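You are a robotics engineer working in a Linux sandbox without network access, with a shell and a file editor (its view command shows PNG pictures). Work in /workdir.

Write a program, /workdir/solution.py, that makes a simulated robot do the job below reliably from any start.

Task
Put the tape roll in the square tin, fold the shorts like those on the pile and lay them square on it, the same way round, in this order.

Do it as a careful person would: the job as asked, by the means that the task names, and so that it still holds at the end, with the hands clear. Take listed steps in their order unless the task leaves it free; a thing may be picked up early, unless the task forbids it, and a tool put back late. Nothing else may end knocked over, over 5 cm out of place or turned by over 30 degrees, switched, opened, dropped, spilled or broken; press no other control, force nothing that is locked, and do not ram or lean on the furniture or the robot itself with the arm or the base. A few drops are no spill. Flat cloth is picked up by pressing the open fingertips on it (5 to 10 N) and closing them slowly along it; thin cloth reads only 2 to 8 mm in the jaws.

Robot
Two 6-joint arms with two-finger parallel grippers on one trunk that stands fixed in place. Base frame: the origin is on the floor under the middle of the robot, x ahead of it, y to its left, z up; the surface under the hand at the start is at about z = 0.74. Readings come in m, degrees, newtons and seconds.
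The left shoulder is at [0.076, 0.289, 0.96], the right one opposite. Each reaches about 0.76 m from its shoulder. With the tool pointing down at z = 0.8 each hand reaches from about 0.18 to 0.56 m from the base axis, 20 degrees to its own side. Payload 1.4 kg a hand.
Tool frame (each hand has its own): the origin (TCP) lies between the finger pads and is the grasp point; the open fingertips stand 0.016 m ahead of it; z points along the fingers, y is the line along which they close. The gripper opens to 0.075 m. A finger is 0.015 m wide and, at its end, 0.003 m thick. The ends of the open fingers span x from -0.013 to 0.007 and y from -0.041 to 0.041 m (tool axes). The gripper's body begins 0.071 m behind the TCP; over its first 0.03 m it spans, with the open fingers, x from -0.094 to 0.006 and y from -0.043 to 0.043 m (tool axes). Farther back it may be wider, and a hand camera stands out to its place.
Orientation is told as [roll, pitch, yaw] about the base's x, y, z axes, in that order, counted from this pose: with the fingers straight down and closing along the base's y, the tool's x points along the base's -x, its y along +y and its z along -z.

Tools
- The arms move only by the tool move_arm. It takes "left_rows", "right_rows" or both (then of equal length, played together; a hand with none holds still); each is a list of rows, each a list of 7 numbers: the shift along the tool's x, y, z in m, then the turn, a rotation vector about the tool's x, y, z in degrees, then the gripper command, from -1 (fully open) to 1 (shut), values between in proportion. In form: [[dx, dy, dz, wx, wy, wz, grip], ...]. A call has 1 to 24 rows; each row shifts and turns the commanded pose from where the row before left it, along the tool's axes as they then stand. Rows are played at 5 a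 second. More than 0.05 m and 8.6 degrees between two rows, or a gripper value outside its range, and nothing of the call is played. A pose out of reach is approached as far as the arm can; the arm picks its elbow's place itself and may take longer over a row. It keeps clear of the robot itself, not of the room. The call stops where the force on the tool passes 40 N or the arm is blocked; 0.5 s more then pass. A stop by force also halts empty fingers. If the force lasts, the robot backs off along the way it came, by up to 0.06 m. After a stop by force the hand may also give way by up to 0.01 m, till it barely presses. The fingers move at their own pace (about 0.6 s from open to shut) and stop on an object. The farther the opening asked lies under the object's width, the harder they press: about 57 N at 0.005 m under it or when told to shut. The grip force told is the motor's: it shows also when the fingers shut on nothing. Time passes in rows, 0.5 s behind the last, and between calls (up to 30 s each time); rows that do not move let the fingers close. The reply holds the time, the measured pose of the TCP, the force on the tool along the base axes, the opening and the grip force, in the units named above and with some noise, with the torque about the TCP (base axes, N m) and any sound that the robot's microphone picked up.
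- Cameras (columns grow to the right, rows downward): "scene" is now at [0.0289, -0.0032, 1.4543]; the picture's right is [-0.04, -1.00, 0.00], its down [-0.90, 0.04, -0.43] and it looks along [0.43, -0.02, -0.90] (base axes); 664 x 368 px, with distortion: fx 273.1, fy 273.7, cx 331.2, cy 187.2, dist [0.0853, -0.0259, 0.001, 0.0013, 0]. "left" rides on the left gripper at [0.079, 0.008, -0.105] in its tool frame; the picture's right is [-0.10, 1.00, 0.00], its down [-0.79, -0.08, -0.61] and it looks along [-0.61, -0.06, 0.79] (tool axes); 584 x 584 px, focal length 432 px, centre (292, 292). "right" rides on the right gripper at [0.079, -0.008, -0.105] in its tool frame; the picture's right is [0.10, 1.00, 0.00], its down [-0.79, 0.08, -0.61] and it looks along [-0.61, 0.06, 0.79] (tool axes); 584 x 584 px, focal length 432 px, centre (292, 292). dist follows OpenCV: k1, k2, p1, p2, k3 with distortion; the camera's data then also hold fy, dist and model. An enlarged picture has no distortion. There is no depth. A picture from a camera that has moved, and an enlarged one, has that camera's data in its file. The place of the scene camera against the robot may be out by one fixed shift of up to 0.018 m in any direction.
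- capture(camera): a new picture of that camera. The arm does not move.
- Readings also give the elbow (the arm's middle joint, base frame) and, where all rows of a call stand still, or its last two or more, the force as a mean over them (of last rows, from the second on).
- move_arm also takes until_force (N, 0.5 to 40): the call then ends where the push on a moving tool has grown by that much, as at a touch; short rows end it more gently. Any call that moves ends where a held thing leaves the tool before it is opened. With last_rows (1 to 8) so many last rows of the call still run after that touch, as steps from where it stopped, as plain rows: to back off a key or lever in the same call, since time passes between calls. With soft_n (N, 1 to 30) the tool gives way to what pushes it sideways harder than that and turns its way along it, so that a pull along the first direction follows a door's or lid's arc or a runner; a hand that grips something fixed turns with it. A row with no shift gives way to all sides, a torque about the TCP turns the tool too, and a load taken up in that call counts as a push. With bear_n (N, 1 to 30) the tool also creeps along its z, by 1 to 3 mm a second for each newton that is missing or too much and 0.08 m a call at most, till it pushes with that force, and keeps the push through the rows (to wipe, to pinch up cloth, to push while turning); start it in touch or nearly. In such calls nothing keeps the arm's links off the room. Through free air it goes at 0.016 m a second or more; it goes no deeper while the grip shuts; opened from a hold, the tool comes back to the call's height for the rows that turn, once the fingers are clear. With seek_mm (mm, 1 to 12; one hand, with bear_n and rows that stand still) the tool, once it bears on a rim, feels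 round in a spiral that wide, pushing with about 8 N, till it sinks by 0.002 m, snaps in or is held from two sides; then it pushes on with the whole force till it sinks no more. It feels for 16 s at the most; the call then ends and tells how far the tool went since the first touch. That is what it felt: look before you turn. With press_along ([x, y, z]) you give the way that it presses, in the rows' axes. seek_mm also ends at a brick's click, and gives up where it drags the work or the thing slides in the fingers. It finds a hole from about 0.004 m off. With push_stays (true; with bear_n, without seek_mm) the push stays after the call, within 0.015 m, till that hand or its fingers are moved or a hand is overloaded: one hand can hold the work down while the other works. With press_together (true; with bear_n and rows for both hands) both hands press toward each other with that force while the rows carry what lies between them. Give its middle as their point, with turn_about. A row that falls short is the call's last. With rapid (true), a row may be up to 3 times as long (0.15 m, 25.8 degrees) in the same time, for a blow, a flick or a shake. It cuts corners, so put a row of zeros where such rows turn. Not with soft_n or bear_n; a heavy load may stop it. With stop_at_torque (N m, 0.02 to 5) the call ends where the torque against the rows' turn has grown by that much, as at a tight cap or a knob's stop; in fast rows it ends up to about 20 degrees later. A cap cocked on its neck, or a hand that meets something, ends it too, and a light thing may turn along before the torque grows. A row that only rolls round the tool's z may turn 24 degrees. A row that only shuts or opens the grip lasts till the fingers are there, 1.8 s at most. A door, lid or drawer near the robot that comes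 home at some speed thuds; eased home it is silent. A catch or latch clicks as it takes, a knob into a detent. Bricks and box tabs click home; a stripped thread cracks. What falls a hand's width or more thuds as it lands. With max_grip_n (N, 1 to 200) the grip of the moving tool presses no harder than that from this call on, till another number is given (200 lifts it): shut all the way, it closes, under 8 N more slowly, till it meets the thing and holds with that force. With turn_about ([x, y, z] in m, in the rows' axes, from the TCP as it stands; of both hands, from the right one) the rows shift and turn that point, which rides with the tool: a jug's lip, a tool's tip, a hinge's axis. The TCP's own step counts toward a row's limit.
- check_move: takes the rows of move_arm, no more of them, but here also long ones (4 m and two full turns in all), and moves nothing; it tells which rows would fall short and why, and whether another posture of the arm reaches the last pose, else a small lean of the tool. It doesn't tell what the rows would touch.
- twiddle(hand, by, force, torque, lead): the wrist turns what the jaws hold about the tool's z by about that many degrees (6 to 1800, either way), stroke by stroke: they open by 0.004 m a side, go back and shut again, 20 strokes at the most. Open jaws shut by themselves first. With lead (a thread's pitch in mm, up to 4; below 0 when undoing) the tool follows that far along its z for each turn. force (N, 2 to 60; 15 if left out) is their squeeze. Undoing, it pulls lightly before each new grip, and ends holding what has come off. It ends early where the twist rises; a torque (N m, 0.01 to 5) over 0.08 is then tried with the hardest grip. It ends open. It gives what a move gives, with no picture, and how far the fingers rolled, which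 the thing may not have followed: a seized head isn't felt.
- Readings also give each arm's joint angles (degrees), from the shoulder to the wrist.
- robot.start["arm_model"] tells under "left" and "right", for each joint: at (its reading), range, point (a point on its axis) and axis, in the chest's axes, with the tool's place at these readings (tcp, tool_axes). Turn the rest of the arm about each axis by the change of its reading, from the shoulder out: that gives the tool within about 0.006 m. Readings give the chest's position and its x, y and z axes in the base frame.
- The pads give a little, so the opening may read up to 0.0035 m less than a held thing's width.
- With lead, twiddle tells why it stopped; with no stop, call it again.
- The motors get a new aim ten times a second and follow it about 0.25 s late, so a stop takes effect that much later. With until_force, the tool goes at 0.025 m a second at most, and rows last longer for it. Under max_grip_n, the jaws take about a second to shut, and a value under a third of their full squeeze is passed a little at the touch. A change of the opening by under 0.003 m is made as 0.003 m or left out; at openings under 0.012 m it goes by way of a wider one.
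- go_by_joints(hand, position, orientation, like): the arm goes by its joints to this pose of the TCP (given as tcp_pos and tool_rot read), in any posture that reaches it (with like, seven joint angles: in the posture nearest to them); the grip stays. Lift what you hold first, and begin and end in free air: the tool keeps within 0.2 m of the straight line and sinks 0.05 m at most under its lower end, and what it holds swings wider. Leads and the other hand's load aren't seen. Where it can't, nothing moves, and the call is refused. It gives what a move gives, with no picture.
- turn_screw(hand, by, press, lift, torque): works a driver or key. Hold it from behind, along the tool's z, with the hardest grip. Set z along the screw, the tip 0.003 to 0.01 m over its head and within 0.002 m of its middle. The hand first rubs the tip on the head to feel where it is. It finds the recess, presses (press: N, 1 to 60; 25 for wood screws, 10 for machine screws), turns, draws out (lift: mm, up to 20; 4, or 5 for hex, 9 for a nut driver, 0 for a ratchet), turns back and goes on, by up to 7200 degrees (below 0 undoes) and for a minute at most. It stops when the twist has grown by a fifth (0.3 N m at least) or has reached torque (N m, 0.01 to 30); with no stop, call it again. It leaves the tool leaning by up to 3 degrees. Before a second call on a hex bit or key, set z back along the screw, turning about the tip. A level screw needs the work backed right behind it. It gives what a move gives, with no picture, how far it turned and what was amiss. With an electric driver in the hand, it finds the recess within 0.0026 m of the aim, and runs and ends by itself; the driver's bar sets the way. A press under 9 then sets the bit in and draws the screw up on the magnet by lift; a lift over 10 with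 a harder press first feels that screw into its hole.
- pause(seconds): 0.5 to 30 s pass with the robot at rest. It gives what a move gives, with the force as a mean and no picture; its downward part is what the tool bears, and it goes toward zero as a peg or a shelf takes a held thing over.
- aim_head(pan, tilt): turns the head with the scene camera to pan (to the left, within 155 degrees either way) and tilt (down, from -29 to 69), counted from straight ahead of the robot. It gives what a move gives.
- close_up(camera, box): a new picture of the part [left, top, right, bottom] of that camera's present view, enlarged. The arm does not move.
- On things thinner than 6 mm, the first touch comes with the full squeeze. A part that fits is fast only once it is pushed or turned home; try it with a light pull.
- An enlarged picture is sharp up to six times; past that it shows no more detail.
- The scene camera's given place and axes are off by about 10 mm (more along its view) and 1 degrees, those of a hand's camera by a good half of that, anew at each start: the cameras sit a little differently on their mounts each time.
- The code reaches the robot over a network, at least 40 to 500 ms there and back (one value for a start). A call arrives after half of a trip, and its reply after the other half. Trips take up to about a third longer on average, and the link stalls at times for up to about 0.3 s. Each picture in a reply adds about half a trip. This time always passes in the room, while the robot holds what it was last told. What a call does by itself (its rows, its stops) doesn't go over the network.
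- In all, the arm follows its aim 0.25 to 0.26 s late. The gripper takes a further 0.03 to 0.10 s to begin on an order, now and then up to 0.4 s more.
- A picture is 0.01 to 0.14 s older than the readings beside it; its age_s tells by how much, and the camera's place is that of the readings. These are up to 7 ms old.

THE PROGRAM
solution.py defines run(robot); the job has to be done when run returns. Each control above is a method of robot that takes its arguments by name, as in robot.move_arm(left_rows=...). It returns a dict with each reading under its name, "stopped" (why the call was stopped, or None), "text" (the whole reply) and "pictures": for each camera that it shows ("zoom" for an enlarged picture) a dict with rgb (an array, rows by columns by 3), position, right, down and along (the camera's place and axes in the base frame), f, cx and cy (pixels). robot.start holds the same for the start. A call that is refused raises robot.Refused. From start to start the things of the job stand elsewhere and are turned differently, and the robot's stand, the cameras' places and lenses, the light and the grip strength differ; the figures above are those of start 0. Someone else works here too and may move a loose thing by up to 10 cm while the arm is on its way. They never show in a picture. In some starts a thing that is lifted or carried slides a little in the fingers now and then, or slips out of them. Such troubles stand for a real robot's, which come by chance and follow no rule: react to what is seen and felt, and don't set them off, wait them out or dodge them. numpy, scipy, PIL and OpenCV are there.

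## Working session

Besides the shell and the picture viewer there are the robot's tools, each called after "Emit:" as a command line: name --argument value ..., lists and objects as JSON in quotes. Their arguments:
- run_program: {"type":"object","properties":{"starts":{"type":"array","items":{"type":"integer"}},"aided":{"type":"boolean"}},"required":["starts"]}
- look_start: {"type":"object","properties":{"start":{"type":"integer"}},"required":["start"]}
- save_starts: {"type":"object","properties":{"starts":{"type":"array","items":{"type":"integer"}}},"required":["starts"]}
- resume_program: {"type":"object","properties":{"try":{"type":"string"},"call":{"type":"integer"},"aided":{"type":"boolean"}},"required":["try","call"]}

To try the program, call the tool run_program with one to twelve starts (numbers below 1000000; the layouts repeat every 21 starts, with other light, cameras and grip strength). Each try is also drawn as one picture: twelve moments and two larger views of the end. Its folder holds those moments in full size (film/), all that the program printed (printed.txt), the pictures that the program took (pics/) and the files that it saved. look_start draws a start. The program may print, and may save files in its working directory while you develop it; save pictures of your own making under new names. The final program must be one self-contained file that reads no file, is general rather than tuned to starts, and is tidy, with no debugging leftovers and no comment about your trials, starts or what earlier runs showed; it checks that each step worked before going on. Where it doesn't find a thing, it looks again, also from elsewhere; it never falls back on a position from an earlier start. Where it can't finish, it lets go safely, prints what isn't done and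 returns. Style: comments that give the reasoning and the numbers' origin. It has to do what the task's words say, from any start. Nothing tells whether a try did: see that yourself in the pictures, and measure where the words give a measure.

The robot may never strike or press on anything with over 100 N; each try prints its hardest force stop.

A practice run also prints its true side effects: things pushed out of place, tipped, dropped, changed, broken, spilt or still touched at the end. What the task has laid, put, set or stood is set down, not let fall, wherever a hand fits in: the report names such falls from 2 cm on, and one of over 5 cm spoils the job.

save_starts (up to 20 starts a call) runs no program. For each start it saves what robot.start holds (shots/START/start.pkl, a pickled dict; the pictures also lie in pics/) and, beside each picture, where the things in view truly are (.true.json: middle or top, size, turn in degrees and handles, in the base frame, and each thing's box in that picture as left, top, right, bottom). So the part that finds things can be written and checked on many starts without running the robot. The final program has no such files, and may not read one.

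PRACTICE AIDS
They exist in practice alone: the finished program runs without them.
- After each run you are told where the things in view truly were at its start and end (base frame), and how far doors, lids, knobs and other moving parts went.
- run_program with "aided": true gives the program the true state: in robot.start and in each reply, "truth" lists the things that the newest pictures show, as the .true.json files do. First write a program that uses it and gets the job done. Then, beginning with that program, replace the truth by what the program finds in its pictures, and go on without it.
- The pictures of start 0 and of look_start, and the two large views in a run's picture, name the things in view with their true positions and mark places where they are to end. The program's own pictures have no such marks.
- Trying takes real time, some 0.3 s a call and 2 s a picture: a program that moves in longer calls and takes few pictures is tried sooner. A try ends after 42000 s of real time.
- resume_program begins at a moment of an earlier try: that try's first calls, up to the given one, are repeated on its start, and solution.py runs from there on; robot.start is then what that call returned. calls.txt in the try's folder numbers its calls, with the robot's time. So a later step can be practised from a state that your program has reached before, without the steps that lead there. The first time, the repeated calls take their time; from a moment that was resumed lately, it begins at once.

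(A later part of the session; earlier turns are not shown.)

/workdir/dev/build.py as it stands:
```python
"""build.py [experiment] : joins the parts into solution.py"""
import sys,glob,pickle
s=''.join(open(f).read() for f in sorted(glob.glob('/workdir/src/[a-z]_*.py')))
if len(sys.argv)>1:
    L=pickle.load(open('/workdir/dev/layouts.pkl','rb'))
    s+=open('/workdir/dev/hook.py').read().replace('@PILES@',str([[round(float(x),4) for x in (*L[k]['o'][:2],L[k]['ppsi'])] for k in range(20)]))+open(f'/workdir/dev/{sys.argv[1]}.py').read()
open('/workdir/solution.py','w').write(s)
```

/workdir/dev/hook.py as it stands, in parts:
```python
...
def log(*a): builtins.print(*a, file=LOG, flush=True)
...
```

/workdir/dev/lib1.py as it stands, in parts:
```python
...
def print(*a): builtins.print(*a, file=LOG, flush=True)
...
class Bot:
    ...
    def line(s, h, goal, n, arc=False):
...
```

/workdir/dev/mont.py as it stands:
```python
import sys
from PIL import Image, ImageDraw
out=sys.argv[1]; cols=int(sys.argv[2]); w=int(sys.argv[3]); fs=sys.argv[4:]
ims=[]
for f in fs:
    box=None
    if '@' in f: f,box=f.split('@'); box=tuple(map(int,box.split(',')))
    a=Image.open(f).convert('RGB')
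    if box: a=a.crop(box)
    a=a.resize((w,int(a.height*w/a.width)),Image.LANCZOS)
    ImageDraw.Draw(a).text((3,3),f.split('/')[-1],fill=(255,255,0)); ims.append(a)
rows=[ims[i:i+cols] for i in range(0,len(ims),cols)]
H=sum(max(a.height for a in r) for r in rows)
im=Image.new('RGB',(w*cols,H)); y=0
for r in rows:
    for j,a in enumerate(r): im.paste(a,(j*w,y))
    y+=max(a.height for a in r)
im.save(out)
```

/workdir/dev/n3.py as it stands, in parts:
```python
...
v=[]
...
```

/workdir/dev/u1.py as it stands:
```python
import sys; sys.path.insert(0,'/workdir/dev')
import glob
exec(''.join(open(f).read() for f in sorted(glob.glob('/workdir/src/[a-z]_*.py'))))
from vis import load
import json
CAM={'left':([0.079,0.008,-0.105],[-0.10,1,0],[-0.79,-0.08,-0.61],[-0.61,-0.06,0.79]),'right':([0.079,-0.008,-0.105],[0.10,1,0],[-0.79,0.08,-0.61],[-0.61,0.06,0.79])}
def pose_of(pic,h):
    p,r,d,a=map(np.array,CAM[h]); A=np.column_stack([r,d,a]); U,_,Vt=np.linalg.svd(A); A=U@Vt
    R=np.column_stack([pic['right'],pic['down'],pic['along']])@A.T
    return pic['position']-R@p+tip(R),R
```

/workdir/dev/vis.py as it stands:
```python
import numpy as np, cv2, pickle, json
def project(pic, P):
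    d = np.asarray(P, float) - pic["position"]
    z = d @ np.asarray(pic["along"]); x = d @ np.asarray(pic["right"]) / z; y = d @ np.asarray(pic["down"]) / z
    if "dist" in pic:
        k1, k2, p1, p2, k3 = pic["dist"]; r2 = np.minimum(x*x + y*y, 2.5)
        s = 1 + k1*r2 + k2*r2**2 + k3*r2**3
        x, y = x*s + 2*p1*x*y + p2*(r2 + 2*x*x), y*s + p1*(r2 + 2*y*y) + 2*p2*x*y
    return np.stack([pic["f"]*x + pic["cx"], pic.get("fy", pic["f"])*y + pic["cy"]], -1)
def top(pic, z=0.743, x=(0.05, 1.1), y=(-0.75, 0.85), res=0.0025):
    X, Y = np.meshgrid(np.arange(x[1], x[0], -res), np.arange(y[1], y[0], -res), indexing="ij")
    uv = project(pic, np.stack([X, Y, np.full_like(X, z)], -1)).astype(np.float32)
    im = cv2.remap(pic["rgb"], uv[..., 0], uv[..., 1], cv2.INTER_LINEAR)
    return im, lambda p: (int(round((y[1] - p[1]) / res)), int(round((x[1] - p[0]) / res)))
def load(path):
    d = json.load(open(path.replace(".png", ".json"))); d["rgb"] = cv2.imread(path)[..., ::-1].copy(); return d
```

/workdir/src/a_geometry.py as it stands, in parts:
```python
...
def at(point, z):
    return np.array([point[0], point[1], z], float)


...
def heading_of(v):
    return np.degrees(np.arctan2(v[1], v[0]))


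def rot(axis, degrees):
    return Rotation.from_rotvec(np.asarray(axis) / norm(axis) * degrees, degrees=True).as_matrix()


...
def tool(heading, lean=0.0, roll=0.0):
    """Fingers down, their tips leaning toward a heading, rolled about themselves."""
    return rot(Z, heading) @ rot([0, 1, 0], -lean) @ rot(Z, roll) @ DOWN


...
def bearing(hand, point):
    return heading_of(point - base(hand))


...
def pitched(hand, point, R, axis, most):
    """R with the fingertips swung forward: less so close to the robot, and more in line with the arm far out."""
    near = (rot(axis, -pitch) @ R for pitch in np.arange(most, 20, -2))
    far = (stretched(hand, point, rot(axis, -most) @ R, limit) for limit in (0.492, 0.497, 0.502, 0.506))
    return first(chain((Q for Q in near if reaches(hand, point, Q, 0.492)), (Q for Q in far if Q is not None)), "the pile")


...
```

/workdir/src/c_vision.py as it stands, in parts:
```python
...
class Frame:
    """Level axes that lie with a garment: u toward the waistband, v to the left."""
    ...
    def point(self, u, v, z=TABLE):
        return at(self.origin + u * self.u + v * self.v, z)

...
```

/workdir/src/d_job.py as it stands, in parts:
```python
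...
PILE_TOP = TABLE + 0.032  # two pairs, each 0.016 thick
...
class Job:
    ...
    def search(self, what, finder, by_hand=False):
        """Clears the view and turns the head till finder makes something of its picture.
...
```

View /workdir/m0.png

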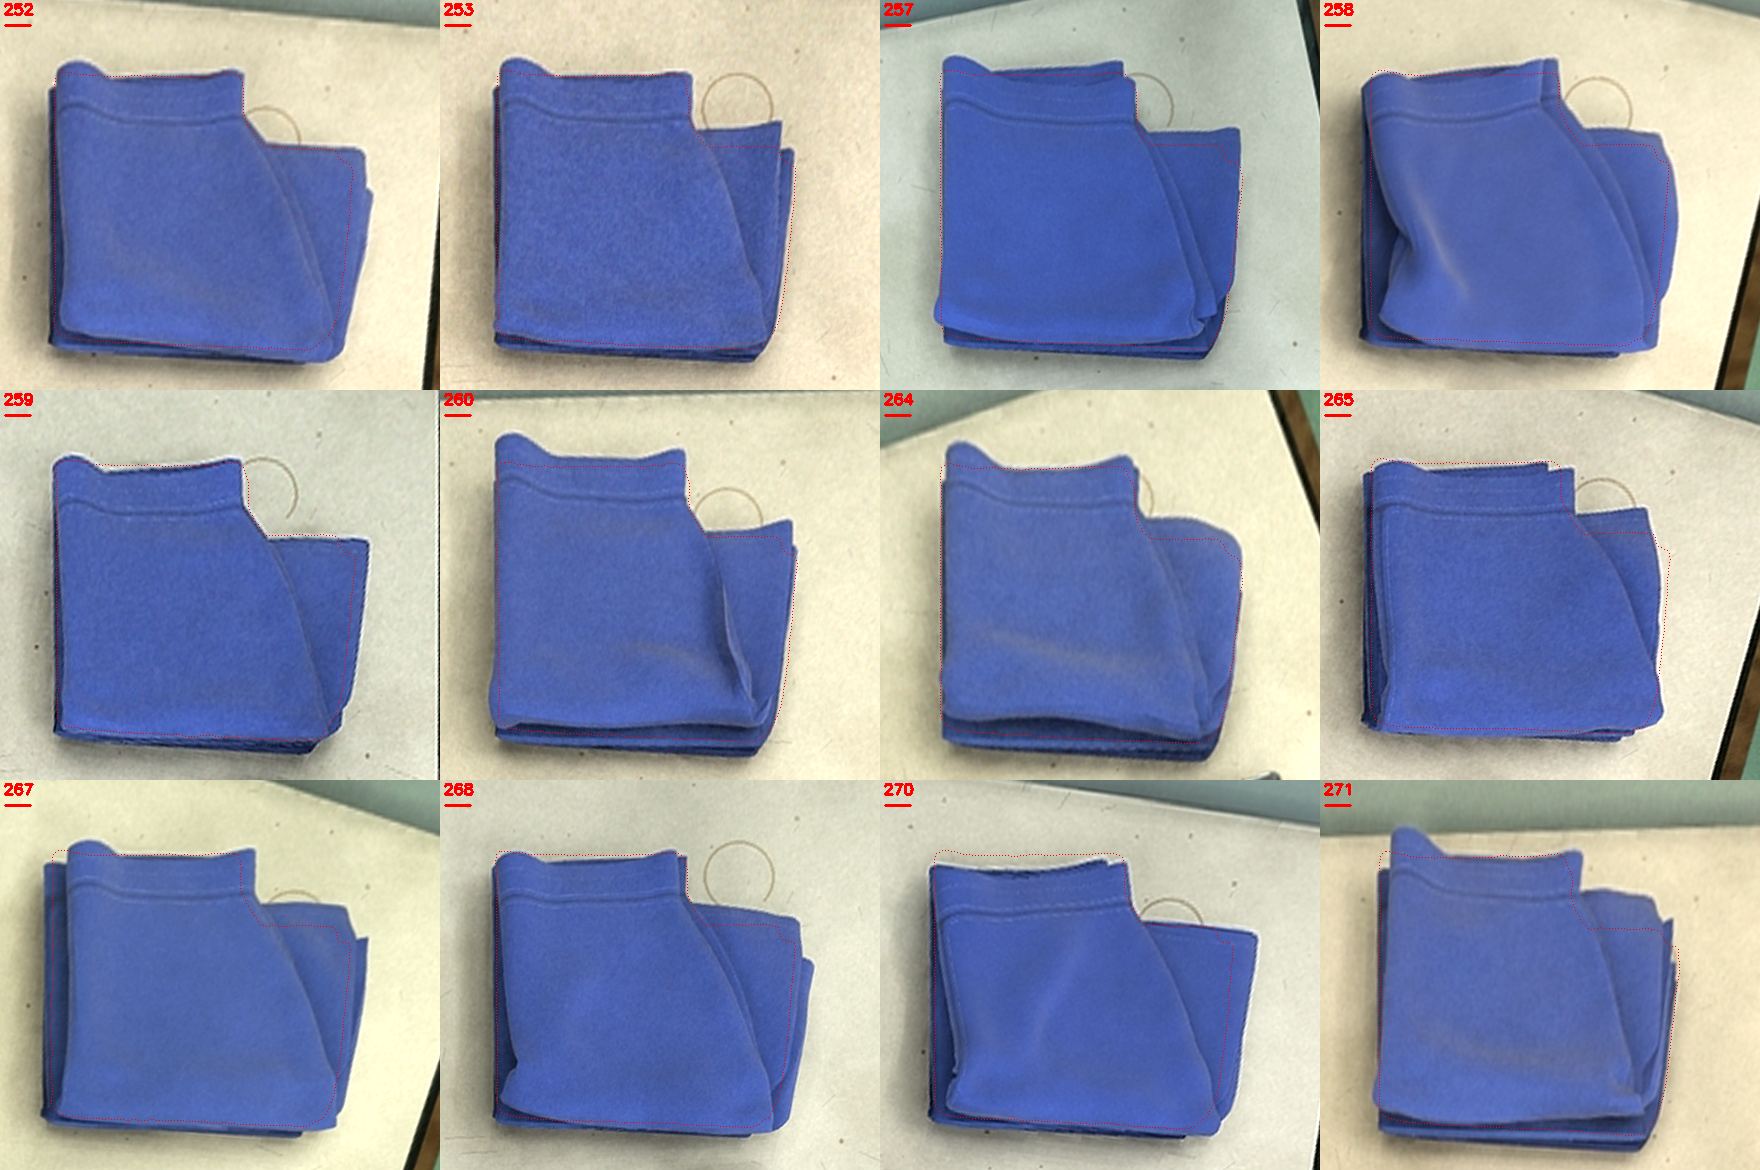

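```bash
cd /workdir && cat > dev/reg.py <<'E'
import glob,re,sys,numpy as np
def pts(line): return {n:tuple(map(float,v.split(','))) for n,v in re.findall(r'(\w+)\(([-\d.,]+)\)',line)}
rows=[]
for r in sys.argv[1:]:
  for d in glob.glob(f'runs/{r}_start*'):
    t=open(d+'/log.txt').read(); s=int(d.split('start')[1])
    if 'pinch r' in t or '\nend' not in t: continue
    g=lambda k: pts(re.findall(rf'\n{k} (.*)',t)[-1])
    f,u,m,e=g('folded'),g('up'),g('mid'),g('end')
    p=re.search(r'pinch l w=([\d.]+) d=\((.*?)\).* r w=([\d.]+) d=\((.*?)\)',t); dl=eval(p[2]); dr=eval(p[4])
    al=eval(re.findall(r'at l (\(.*\))',t)[0]); ar=eval(re.findall(r'at r (\(.*\))',t)[0])
    rows.append((s%21,r,s,f,u,m,e,float(p[1]),float(p[3]),dl,dr,al,ar))
print('L run start | fold HLu HLv WLv Nz| up HLu HRu HLv HRv| wl wr dlu dru| hands l r | mid HLv HRv Nv | end HLv HRv Nv HLu HRu Nu WRu')
for L,r,s,f,u,m,e,wl,wr,dl,dr,al,ar in sorted(rows,key=lambda x:min(x[6]['HL'][1],x[6]['HR'][1])):
    print(f"{L:2d} {r} {s} | {f['HL'][0]:4.1f} {f['HL'][1]:5.1f} {f['WL'][1]:5.1f} {f['N'][2]:3.1f}| {u['HL'][0]:3.1f} {u['HR'][0]:3.1f} {u['HL'][1]:5.1f} {u['HR'][1]:5.1f}| {wl:3.1f} {wr:3.1f} {dl[0]:3d} {dr[0]:3d}| {al[1]:3d} {ar[1]:4d} {al[0]-ar[0]:3d}| {m['HL'][1]:5.1f} {m['HR'][1]:5.1f} {m['N'][1]:4.1f} | {e['HL'][1]:5.1f} {e['HR'][1]:5.1f} {e['N'][1]:4.1f} {e['HL'][0]:4.1f} {e['HR'][0]:4.1f} {e['N'][0]:4.1f} {e['WR'][0]:4.1f}")
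E
python dev/reg.py 034 035 036 037
```

```text
L run start | fold HLu HLv WLv Nz| up HLu HRu HLv HRv| wl wr dlu dru| hands l r | mid HLv HRv Nv | end HLv HRv Nv HLu HRu Nu WRu
16 037 268 |  1.5 -32.1 -17.7 1.3| 5.9 3.3 -31.6 -31.5| 6.0 8.0  19  11| -29 -233  13| -32.8 -30.2  0.3 | -32.9 -31.2  0.4 15.9 20.0 25.3 26.6
18 037 270 |  0.0 -33.2 -17.2 3.8| 5.0 5.0 -32.8 -32.3| 4.6 8.1  16  11| -22 -225  13| -31.1 -30.5  1.7 | -32.4 -32.5  0.5 17.0 18.0 22.9 26.1
 0 037 252 |  1.6 -32.4 -16.4 1.7| 5.9 4.0 -32.2 -31.9| 4.3 6.8  18   7| -30 -230   6| -32.0 -29.8  0.7 | -32.3 -31.3  0.6 14.7 18.7 25.7 27.2
15 034 204 |  1.2 -32.1 -17.4 1.5| 5.6 4.2 -31.5 -31.6| 7.8 6.5  10  10| -17 -228  12| -28.2 -30.0  0.9 | -29.9 -31.5  0.2 17.1 18.7 25.7 27.3
 4 034 235 |  1.0 -31.4 -17.4 1.4| 3.3 2.3 -29.4 -31.1| 6.5 6.2  16  -2| -33 -240  13| -28.6 -31.2 -0.4 | -28.8 -31.5  0.1 18.4 19.3 26.2 28.0
 7 037 259 |  0.8 -31.4 -18.1 1.5| 5.4 4.5 -31.0 -31.4| 8.5 6.8  20  12| -27 -226  17| -30.9 -30.7  0.9 | -31.2 -30.9  1.4 16.3 18.2 25.1 27.0
 2 034 233 |  0.3 -29.6 -18.4 1.5| 4.4 3.6 -29.5 -31.3| 7.3 6.3   9   5| -25 -235  13| -29.1 -30.6 -1.1 | -29.5 -31.1 -0.6 16.2 18.6 26.0 27.7
16 035 247 |  1.2 -32.5 -16.3 2.5| 4.7 3.2 -30.3 -31.4| 6.1 4.3  19  13| -22 -226  16| -29.7 -29.3 -0.2 | -30.9 -30.4  0.0 17.6 20.0 25.8 27.5
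 3 035 234 |  0.6 -32.4 -13.9 3.1| 4.4 2.9 -31.5 -31.1| 8.6 3.9   9   2| -27 -223  11| -30.1 -28.4  1.4 | -30.9 -29.5  1.0 15.8 19.0 27.2 29.2
10 036 241 |  0.4 -32.1 -18.6 2.1| 4.4 3.1 -30.5 -30.4| 7.4 4.2  14  16| -23 -223  16| -30.1 -29.3 -0.8 | -30.7 -29.8 -0.5 17.9 20.2 26.0 28.1
15 037 267 |  1.4 -33.2 -17.5 1.9| 4.8 2.1 -31.5 -31.0| 8.2 4.2   9  15| -25 -218   7| -28.6 -27.4  0.6 | -30.7 -29.4 -0.3 17.9 21.4 26.1 26.5
11 036 242 |  0.1 -30.7 -18.2 1.6| 4.8 4.4 -29.8 -30.8| 7.6 4.3  20  10| -16 -235  14| -30.3 -30.2  0.4 | -30.6 -30.3  0.7 17.5 18.8 25.4 28.8
12 037 264 |  1.5 -32.8 -17.5 1.6| 5.5 3.0 -31.4 -31.3| 10.0 6.9  17  17| -36 -238  17| -28.1 -29.9 -1.3 | -28.3 -30.5 -0.5 16.2 20.0 26.5 26.5
 9 034 198 |  1.8 -31.3 -16.8 0.6| 6.0 3.9 -30.8 -31.5| 6.6 6.6   9  12| -23 -228  21| -30.2 -30.1 -2.0 | -30.2 -30.0 -1.5 16.0 19.8 27.2 26.5
 6 034 174 |  1.9 -32.8 -17.3 1.1| 4.5 1.9 -30.5 -30.0| 8.7 7.0  19   3| -29 -221   0| -27.5 -29.7  0.8 | -27.6 -30.1  1.6 13.8 18.7 25.8 28.8
 5 037 257 |  0.2 -29.4 -17.8 1.4| 3.4 2.5 -28.1 -30.4| 10.4 7.4  12   7| -25 -238  18| -28.6 -29.7 -0.9 | -28.8 -30.1 -0.5 18.4 20.7 26.3 28.0
 8 037 260 |  0.7 -31.0 -18.2 1.6| 4.2 3.4 -30.3 -31.3| 6.5 5.0   8   3| -23 -229  19| -30.1 -29.5 -0.6 | -30.0 -29.0  0.5 17.5 19.7 27.5 27.6
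19 034 250 |  0.5 -30.1 -18.0 1.1| 3.9 3.3 -29.5 -31.5| 6.6 6.7  10  -2| -28 -237  17| -29.1 -30.6 -1.2 | -28.6 -29.9 -0.0 17.6 18.7 27.4 27.4
 6 037 258 |  2.7 -31.9 -16.0 0.7| 6.4 2.0 -31.1 -30.8| 6.1 6.4  15  10| -32 -225  -4| -25.2 -28.0  2.2 | -26.2 -29.8  1.1 13.8 20.5 25.1 28.2
 8 034 239 |  1.2 -30.7 -17.0 1.0| 5.2 2.2 -30.2 -30.5| 6.8 6.5  14  12| -23 -231   1| -30.1 -28.5 -0.6 | -29.7 -27.9  0.3 14.7 18.7 24.2 24.3
 1 037 253 | -0.1 -31.6 -19.2 2.1| 5.3 4.2 -30.9 -31.3| 9.0 6.7  19  16| -25 -238  20| -29.9 -28.4 -1.9 | -29.7 -27.6 -0.1 18.3 20.3 26.2 26.9
 0 034 189 |  1.6 -31.9 -17.3 1.1| 4.7 1.8 -30.2 -30.5| 8.8 4.2  13   3| -37 -239   6| -27.8 -27.7  1.8 | -28.7 -29.6  0.4 16.9 20.1 25.1 27.3
12 034 180 |  2.2 -29.4 -16.0 0.3| 5.9 3.0 -29.3 -31.5| 4.7 3.9   7   7| -32 -251  11| -27.6 -28.5 -1.7 | -28.0 -29.5 -2.4 17.3 21.1 27.7 26.0
 6 034 195 |  1.7 -31.5 -16.9 0.6| 5.3 2.6 -29.7 -30.1| 8.2 4.4  25   6| -29 -230   1| -26.8 -28.7  1.4 | -26.8 -29.2  2.2 13.8 19.2 26.2 28.4
 7 034 196 | -0.0 -30.3 -18.4 1.7| 2.5 1.3 -29.5 -30.5| 6.1 4.6   7  -4| -22 -226  15| -30.2 -28.2 -1.3 | -29.2 -27.5  0.8 16.8 20.6 26.4 27.2
19 037 271 |  0.3 -30.8 -18.3 1.6| 4.0 1.4 -30.3 -30.9| 7.4 6.5  13  12| -29 -240  19| -28.7 -29.0 -3.0 | -29.0 -28.0 -0.9 19.0 22.9 26.2 26.1
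 1 034 232 | -0.5 -31.8 -19.5 2.6| 3.5 2.4 -29.9 -31.0| 4.7 4.7  14  16| -22 -232  18| -27.7 -28.2 -3.8 | -28.0 -27.7 -2.6 19.8 21.1 27.6 27.0
13 037 265 | -0.3 -32.6 -19.8 2.5| 4.7 2.6 -30.2 -29.6| 8.1 4.4  22  25| -27 -222  14| -22.3 -27.6 -0.5 | -22.7 -27.1  0.0 17.5 21.7 25.4 26.9
```

```bash
cd /workdir && python dev/piles.py 037 -2,-1 4 0.001 258 270 264 265; cp m0.png m1.png; python dev/mont.py m0.png 4 440 $(for s in 258 270; do ls runs/037_start$s/pics/*zoom.png | head -2;  ls runs/037_start$s/pics/*left.png | tail -2; done)
```

```text
(no output)
```

View /workdir/m1.png

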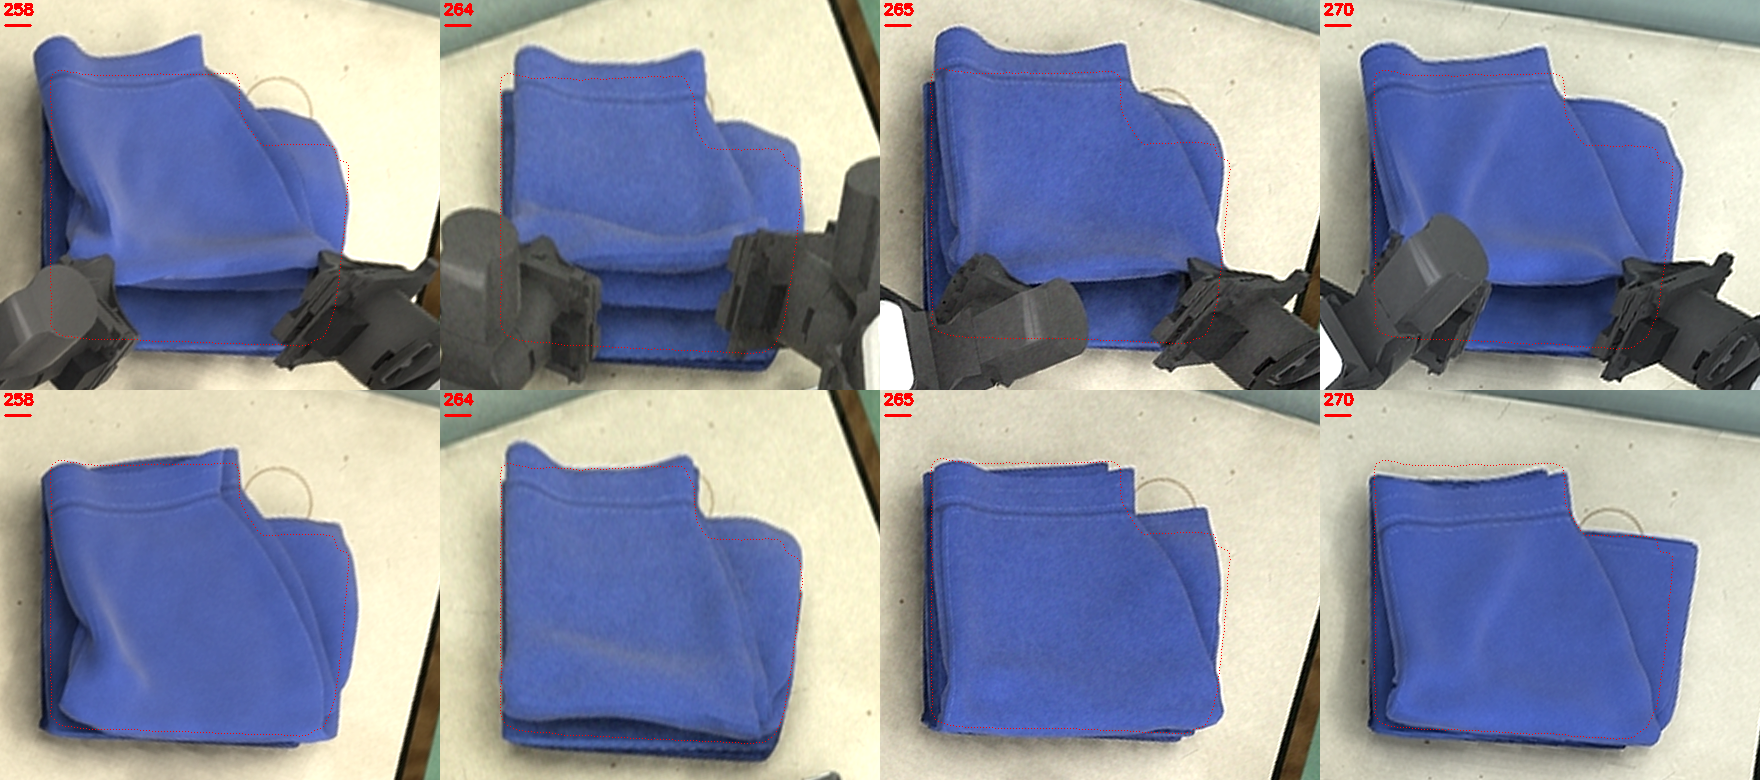

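View /workdir/m0.png

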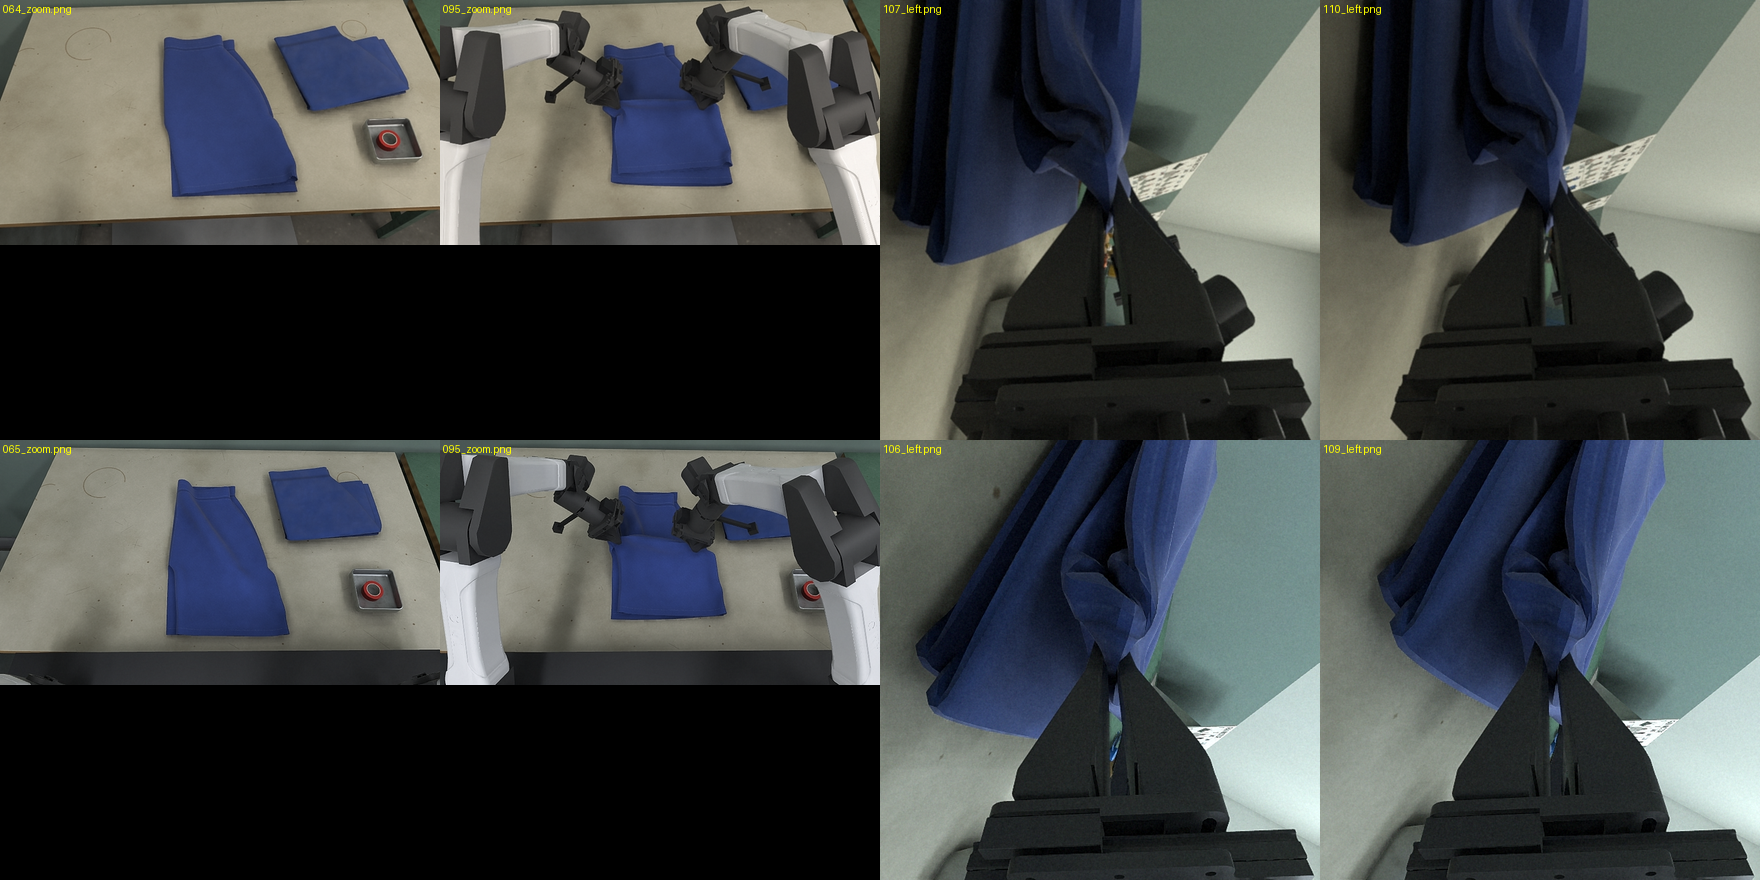

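```bash
cd /workdir && cat dev/dry9.py; cat > dev/tw.py <<'E'
exec(open('/workdir/dev/u1.py').read())
import pickle
L=pickle.load(open('dev/layouts.pkl','rb'))
for k in (0,6,15,13,7,18):
    pile=Frame(None,at(L[k]['o'],0),L[k]['ppsi']); h='left'
    end=pile.point(0.018,-0.028,PILE_TOP); print('L',k,np.round(end,3),round(pile.heading-bearing(h,end)-14))
    for lean in (38,42,46):
        R=rot(pile.v,-2)@tool(pile.heading-90,lean); out=[]
        for far,z in ((0,0.018),(0.05,0.026),(0.05,0.067),(0.075,0.067),(0.095,0.067),(0.05,0.32),(0.095,0.32)):
            p=end+far*pile.u+z*Z
            try:
                Q=pitched(h,p,R,pile.v,np.interp(z,[0.02,0.12],[55,70])); line=Q@R.T@pile.v
                out.append((round(heading_of(line)-heading_of(pile.v)),round(np.degrees(np.arcsin(line[2])))))
            except Failed: out.append(None)
        print('  lean',lean,out)
E
python dev/tw.py
```

```text
"""swing summary for each layout"""
exec(open('dev/drylib.py').read())
sd=J.swing_down; tu=J.take_up
def take(s): s.T=tu(s); return s.T
J.take_up=take
def swing(s,sw):
    ma=F.move_arm; pile,ends=s.T; R=ends['left'][1]; t=R.T@pile.v
    def m(**k):
        if k.get('rapid'): print('rows',len(k['left_rows']),end=' ')
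        return ma(**k)
    print('far %.3f'%((sw[-1]['left'][0]+SH-ends['left'][0])@pile.u),'stroke %.3f'%((sw[-1]['left'][0]-sw[2]['left'][0])@pile.u),'twist',[round(np.degrees(np.arcsin(w['left'][1]@t@pile.u))) for w in sw],end=' ')
    F.move_arm=m; sd(s,sw); F.move_arm=ma
J.swing_down=swing
for k in sys.argv[2:] or range(20):
    print(k,end=' '); SH=np.array(eval(sys.argv[1])); ns['find_tape']=ft; F=Fake(int(k)); ns['run'](F); print({str(b[:2]):b[2:] for b in F.bad} or '',{k:v for k,v in F.gaps.items() if v[0]<0.045} or '')
L 0 [ 0.558 -0.207  0.772] 34
  lean 38 [(0, 0), (-8, 2), (-3, 0), (-9, 2), None, (-9, -4), None]
  lean 42 [(0, 0), (-4, 2), (0, 0), (-6, 2), None, (-6, -4), None]
  lean 46 [(0, 0), (-1, 1), (0, 0), (-7, 5), None, (-4, -3), None]
L 6 [ 0.542 -0.237  0.772] 50
  lean 38 [(-11, 1), (-20, 3), (-16, 1), (-23, 3), (-22, 3), (-20, -6), (-25, -6)]
  lean 42 [(-7, 1), (-16, 3), (-11, 1), (-18, 3), (-18, 3), (-17, -6), (-21, -6)]
  lean 46 [(-2, 0), (-12, 3), (-7, 1), (-15, 3), (-14, 3), (-13, -5), (-18, -6)]
L 15 [ 0.442 -0.28   0.772] 47
  lean 38 [(0, 0), (-5, 0), (-2, 0), (-6, 0), (-10, 1), (-9, -4), (-15, -5)]
  lean 42 [(0, 0), (0, 0), (0, 0), (-2, 0), (-7, 1), (-7, -3), (-12, -5)]
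  lean 46 [(0, 0), (0, 0), (0, 0), (0, 0), (-2, 0), (-4, -2), (-9, -5)]
L 13 [ 0.46  -0.208  0.772] 58
  lean 38 [(0, 0), (0, 0), (0, 0), (0, 0), (0, 0), (-3, -1), (-4, -2)]
  lean 42 [(0, 0), (0, 0), (0, 0), (0, 0), (0, 0), (-1, 0), (-2, -1)]
  lean 46 [(0, 0), (0, 0), (0, 0), (0, 0), (0, 0), (0, 0), (0, 0)]
L 7 [ 0.595 -0.039  0.772] 29
  lean 38 [(0, 0), (0, 0), (0, 0), (0, 0), (0, 0), (0, 0), (0, 0)]
  lean 42 [(0, 0), (0, 0), (0, 0), (0, 0), (0, 0), (0, 0), (0, 0)]
  lean 46 [(0, 0), (0, 0), (0, 0), (0, 0), (0, 0), (0, 0), (0, 0)]
L 18 [ 0.503 -0.177  0.772] 41
  lean 38 [(0, 0), (0, 0), (0, 0), (0, 0), (0, 0), (0, 0), (-2, -1)]
  lean 42 [(0, 0), (0, 0), (0, 0), (0, 0), (0, 0), (0, 0), (-1, -1)]
  lean 46 [(0, 0), (0, 0), (0, 0), (0, 0), (0, 0), (0, 0), (0, 0)]
```

```bash
cd /workdir && cp -r src old/src_037 && cat dev/drylib.py | head -70; python dev/build.py; awk 'length>120' solution.py | wc -l
```

```text
"""dry run of solution.py with a perfect robot and faked hand vision"""
import sys, json, pickle, glob, numpy as np, cv2
ns={}; exec(compile(open('solution.py').read(),'solution.py','exec'),ns)
from scipy.spatial.transform import Rotation as Rot
def balls(h,p,R):
    g=ns; q,_=g['joints'](h,p+g['tip'](R),R); out,ac=g['axes'](q[0]); up,fo,li=(g['rot'](ac,-r)@out for r in (90-q[1],103.76-q[1]-q[2],90-q[1]-q[2]-q[3]))
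    S=g['base'](h)+0.02*out; E=S+0.264*up; W=E+0.2522*fo; V=W+0.074*li; t=np.linspace(0,1,8)[:,None]; T=lambda x,z:p+R@[x,0,z]
    return [(n,a+t*(b-a),r) for n,a,b,r in (('up',S,E,.045),('fore',E,W,.035),('wr',W,V,.04),('j6',V,T(-.044,-.11),.035),('body',T(-.075,-.085),T(-.01,-.085),.025),('cam',T(0,-.1),T(.079,-.105),.015))]
def gap(A,B): return min((round(float(np.linalg.norm(a[:,None]-b,axis=2).min()-r-s),3),n,m) for n,a,r in balls('left',*A) for m,b,s in balls('right',*B))
class Fake:
    class Refused(Exception): pass
    def __init__(s,k):
        s.start=pickle.load(open(f'shots/{k}/start.pkl','rb')); s.start['truth']=json.load(open(f'shots/{k}/pics/000_scene.true.json'))['things']
        s.start['pictures']['scene']=pickle.load(open(f'runs/013_start{k}/data.pkl','rb'))['park','scene']['pic'] if k>7 else pickle.load(open(f'runs/003_start{k+21}/views.pkl','rb'))['scene']['pictures']['scene']
        s.r=dict(s.start); s.t=0; s.n=0; s.bad=[]; s.gaps={}
        s.P={h:(np.array(s.r[h+'_tcp_pos']),Rot.from_euler('xyz',s.r[h+'_tool_rot'],degrees=True).as_matrix()@ns['DOWN']) for h in ('left','right')}
    def move_arm(s,left_rows=None,right_rows=None,rapid=False,**kw):
        k=3 if rapid else 1; s.r=dict(s.r); s.n+=1; tr={h:[s.P[h]]*24 for h in s.P}
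        for h,rows in (('left',left_rows),('right',right_rows)):
            if not rows: continue
            assert len(rows)<=24; p,R=s.P[h]
            for i,r in enumerate(rows):
                assert np.linalg.norm(r[:3])<=0.05*k and np.linalg.norm(r[3:6])<=8.6*k and -1<=r[6]<=1,r
                p=p+R@r[:3]; R=R@Rot.from_rotvec(r[3:6],degrees=True).as_matrix()
                tr[h][i]=(p,R); q,L=ns['joints'](h,p+ns['tip'](R),R)
                if L>0.514 or (abs(q[3:])>[88,88,118]).any():
                    import traceback; s.bad.append((h[0],[f.name for f in traceback.extract_stack() if f.name not in ('g','play','move_arm','run','<module>')][-3:],round(L,3),q[3:].round()))
            s.P[h]=(p,R); s.r[h+'_tcp_pos']=list(p); s.r[h+'_tool_rot']=list(Rot.from_matrix(R@ns['DOWN']).as_euler('xyz',degrees=True)); n=len(rows)
            if kw.get('max_grip_n'): s.tape=kw['max_grip_n']<100
            s.r[h+'_width']=max(0.049 if s.__dict__.get('tape') else 0.014,(1-rows[-1][6])*0.0375)
        import traceback; w='/'.join([f.name for f in traceback.extract_stack() if f.name not in ('g','play','move_arm','run','<module>')][:2])
        s.gaps[w]=min([s.gaps.get(w,(1,))]+[gap(tr['left'][i],tr['right'][i])+(i,n) for i in range(n)])
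        s.t+=0.2*n+0.8; s.r['time']=s.t
        return s.r
    def __getattr__(s,n): return lambda **kw: s.r
J=ns['Job']; ns['fringe']=lambda *a:9; ns['locate']=lambda pic,p,R,g,**k:(p+SH*(not k),R); ns['mount_error']=lambda *a:np.zeros(3); J.centre_over=lambda s,f,w:True; J.waist_offset=lambda s,p:0.0; J.check_stack=lambda s,p:s.arms.park()
ft=ns['find_tape']; pt=J.place_tape; pi=J.pinch
def place(s,tin): pt(s,tin); ns['find_tape']=lambda pic,**k: tin[0]
def pinch(s,poses,*a,**k):
    r=pi(s,poses,*a,**k); pic=F.r['pictures']['scene']
    if not F.__dict__.get('half'):
        F.half=True; f=ns['fit_pattern'](max(ns['cloths'](pic,0.003,0.007),key=lambda c:c.area))[0]; pic['rgb']=pic['rgb'].copy()
        cv2.fillPoly(pic['rgb'],[ns['project'](pic,[f.point(a,b) for a,b in ((0.05,0.005),(0.05,0.4),(-0.55,0.4),(-0.55,0.005))]).astype(np.int32)],(150,145,125))
    return r
J.place_tape=place; J.pinch=pinch
if 0:
    SH=np.array(eval(sys.argv[1])); ns['find_tape']=ft; F=Fake(int(k)); ns['run'](F); print(k,'t',round(F.t),'calls',F.n,len(F.bad),{str(b[:2]):b[2:] for b in F.bad} or '',{k:v for k,v in F.gaps.items() if v[0]<0.045} or '')
22
```

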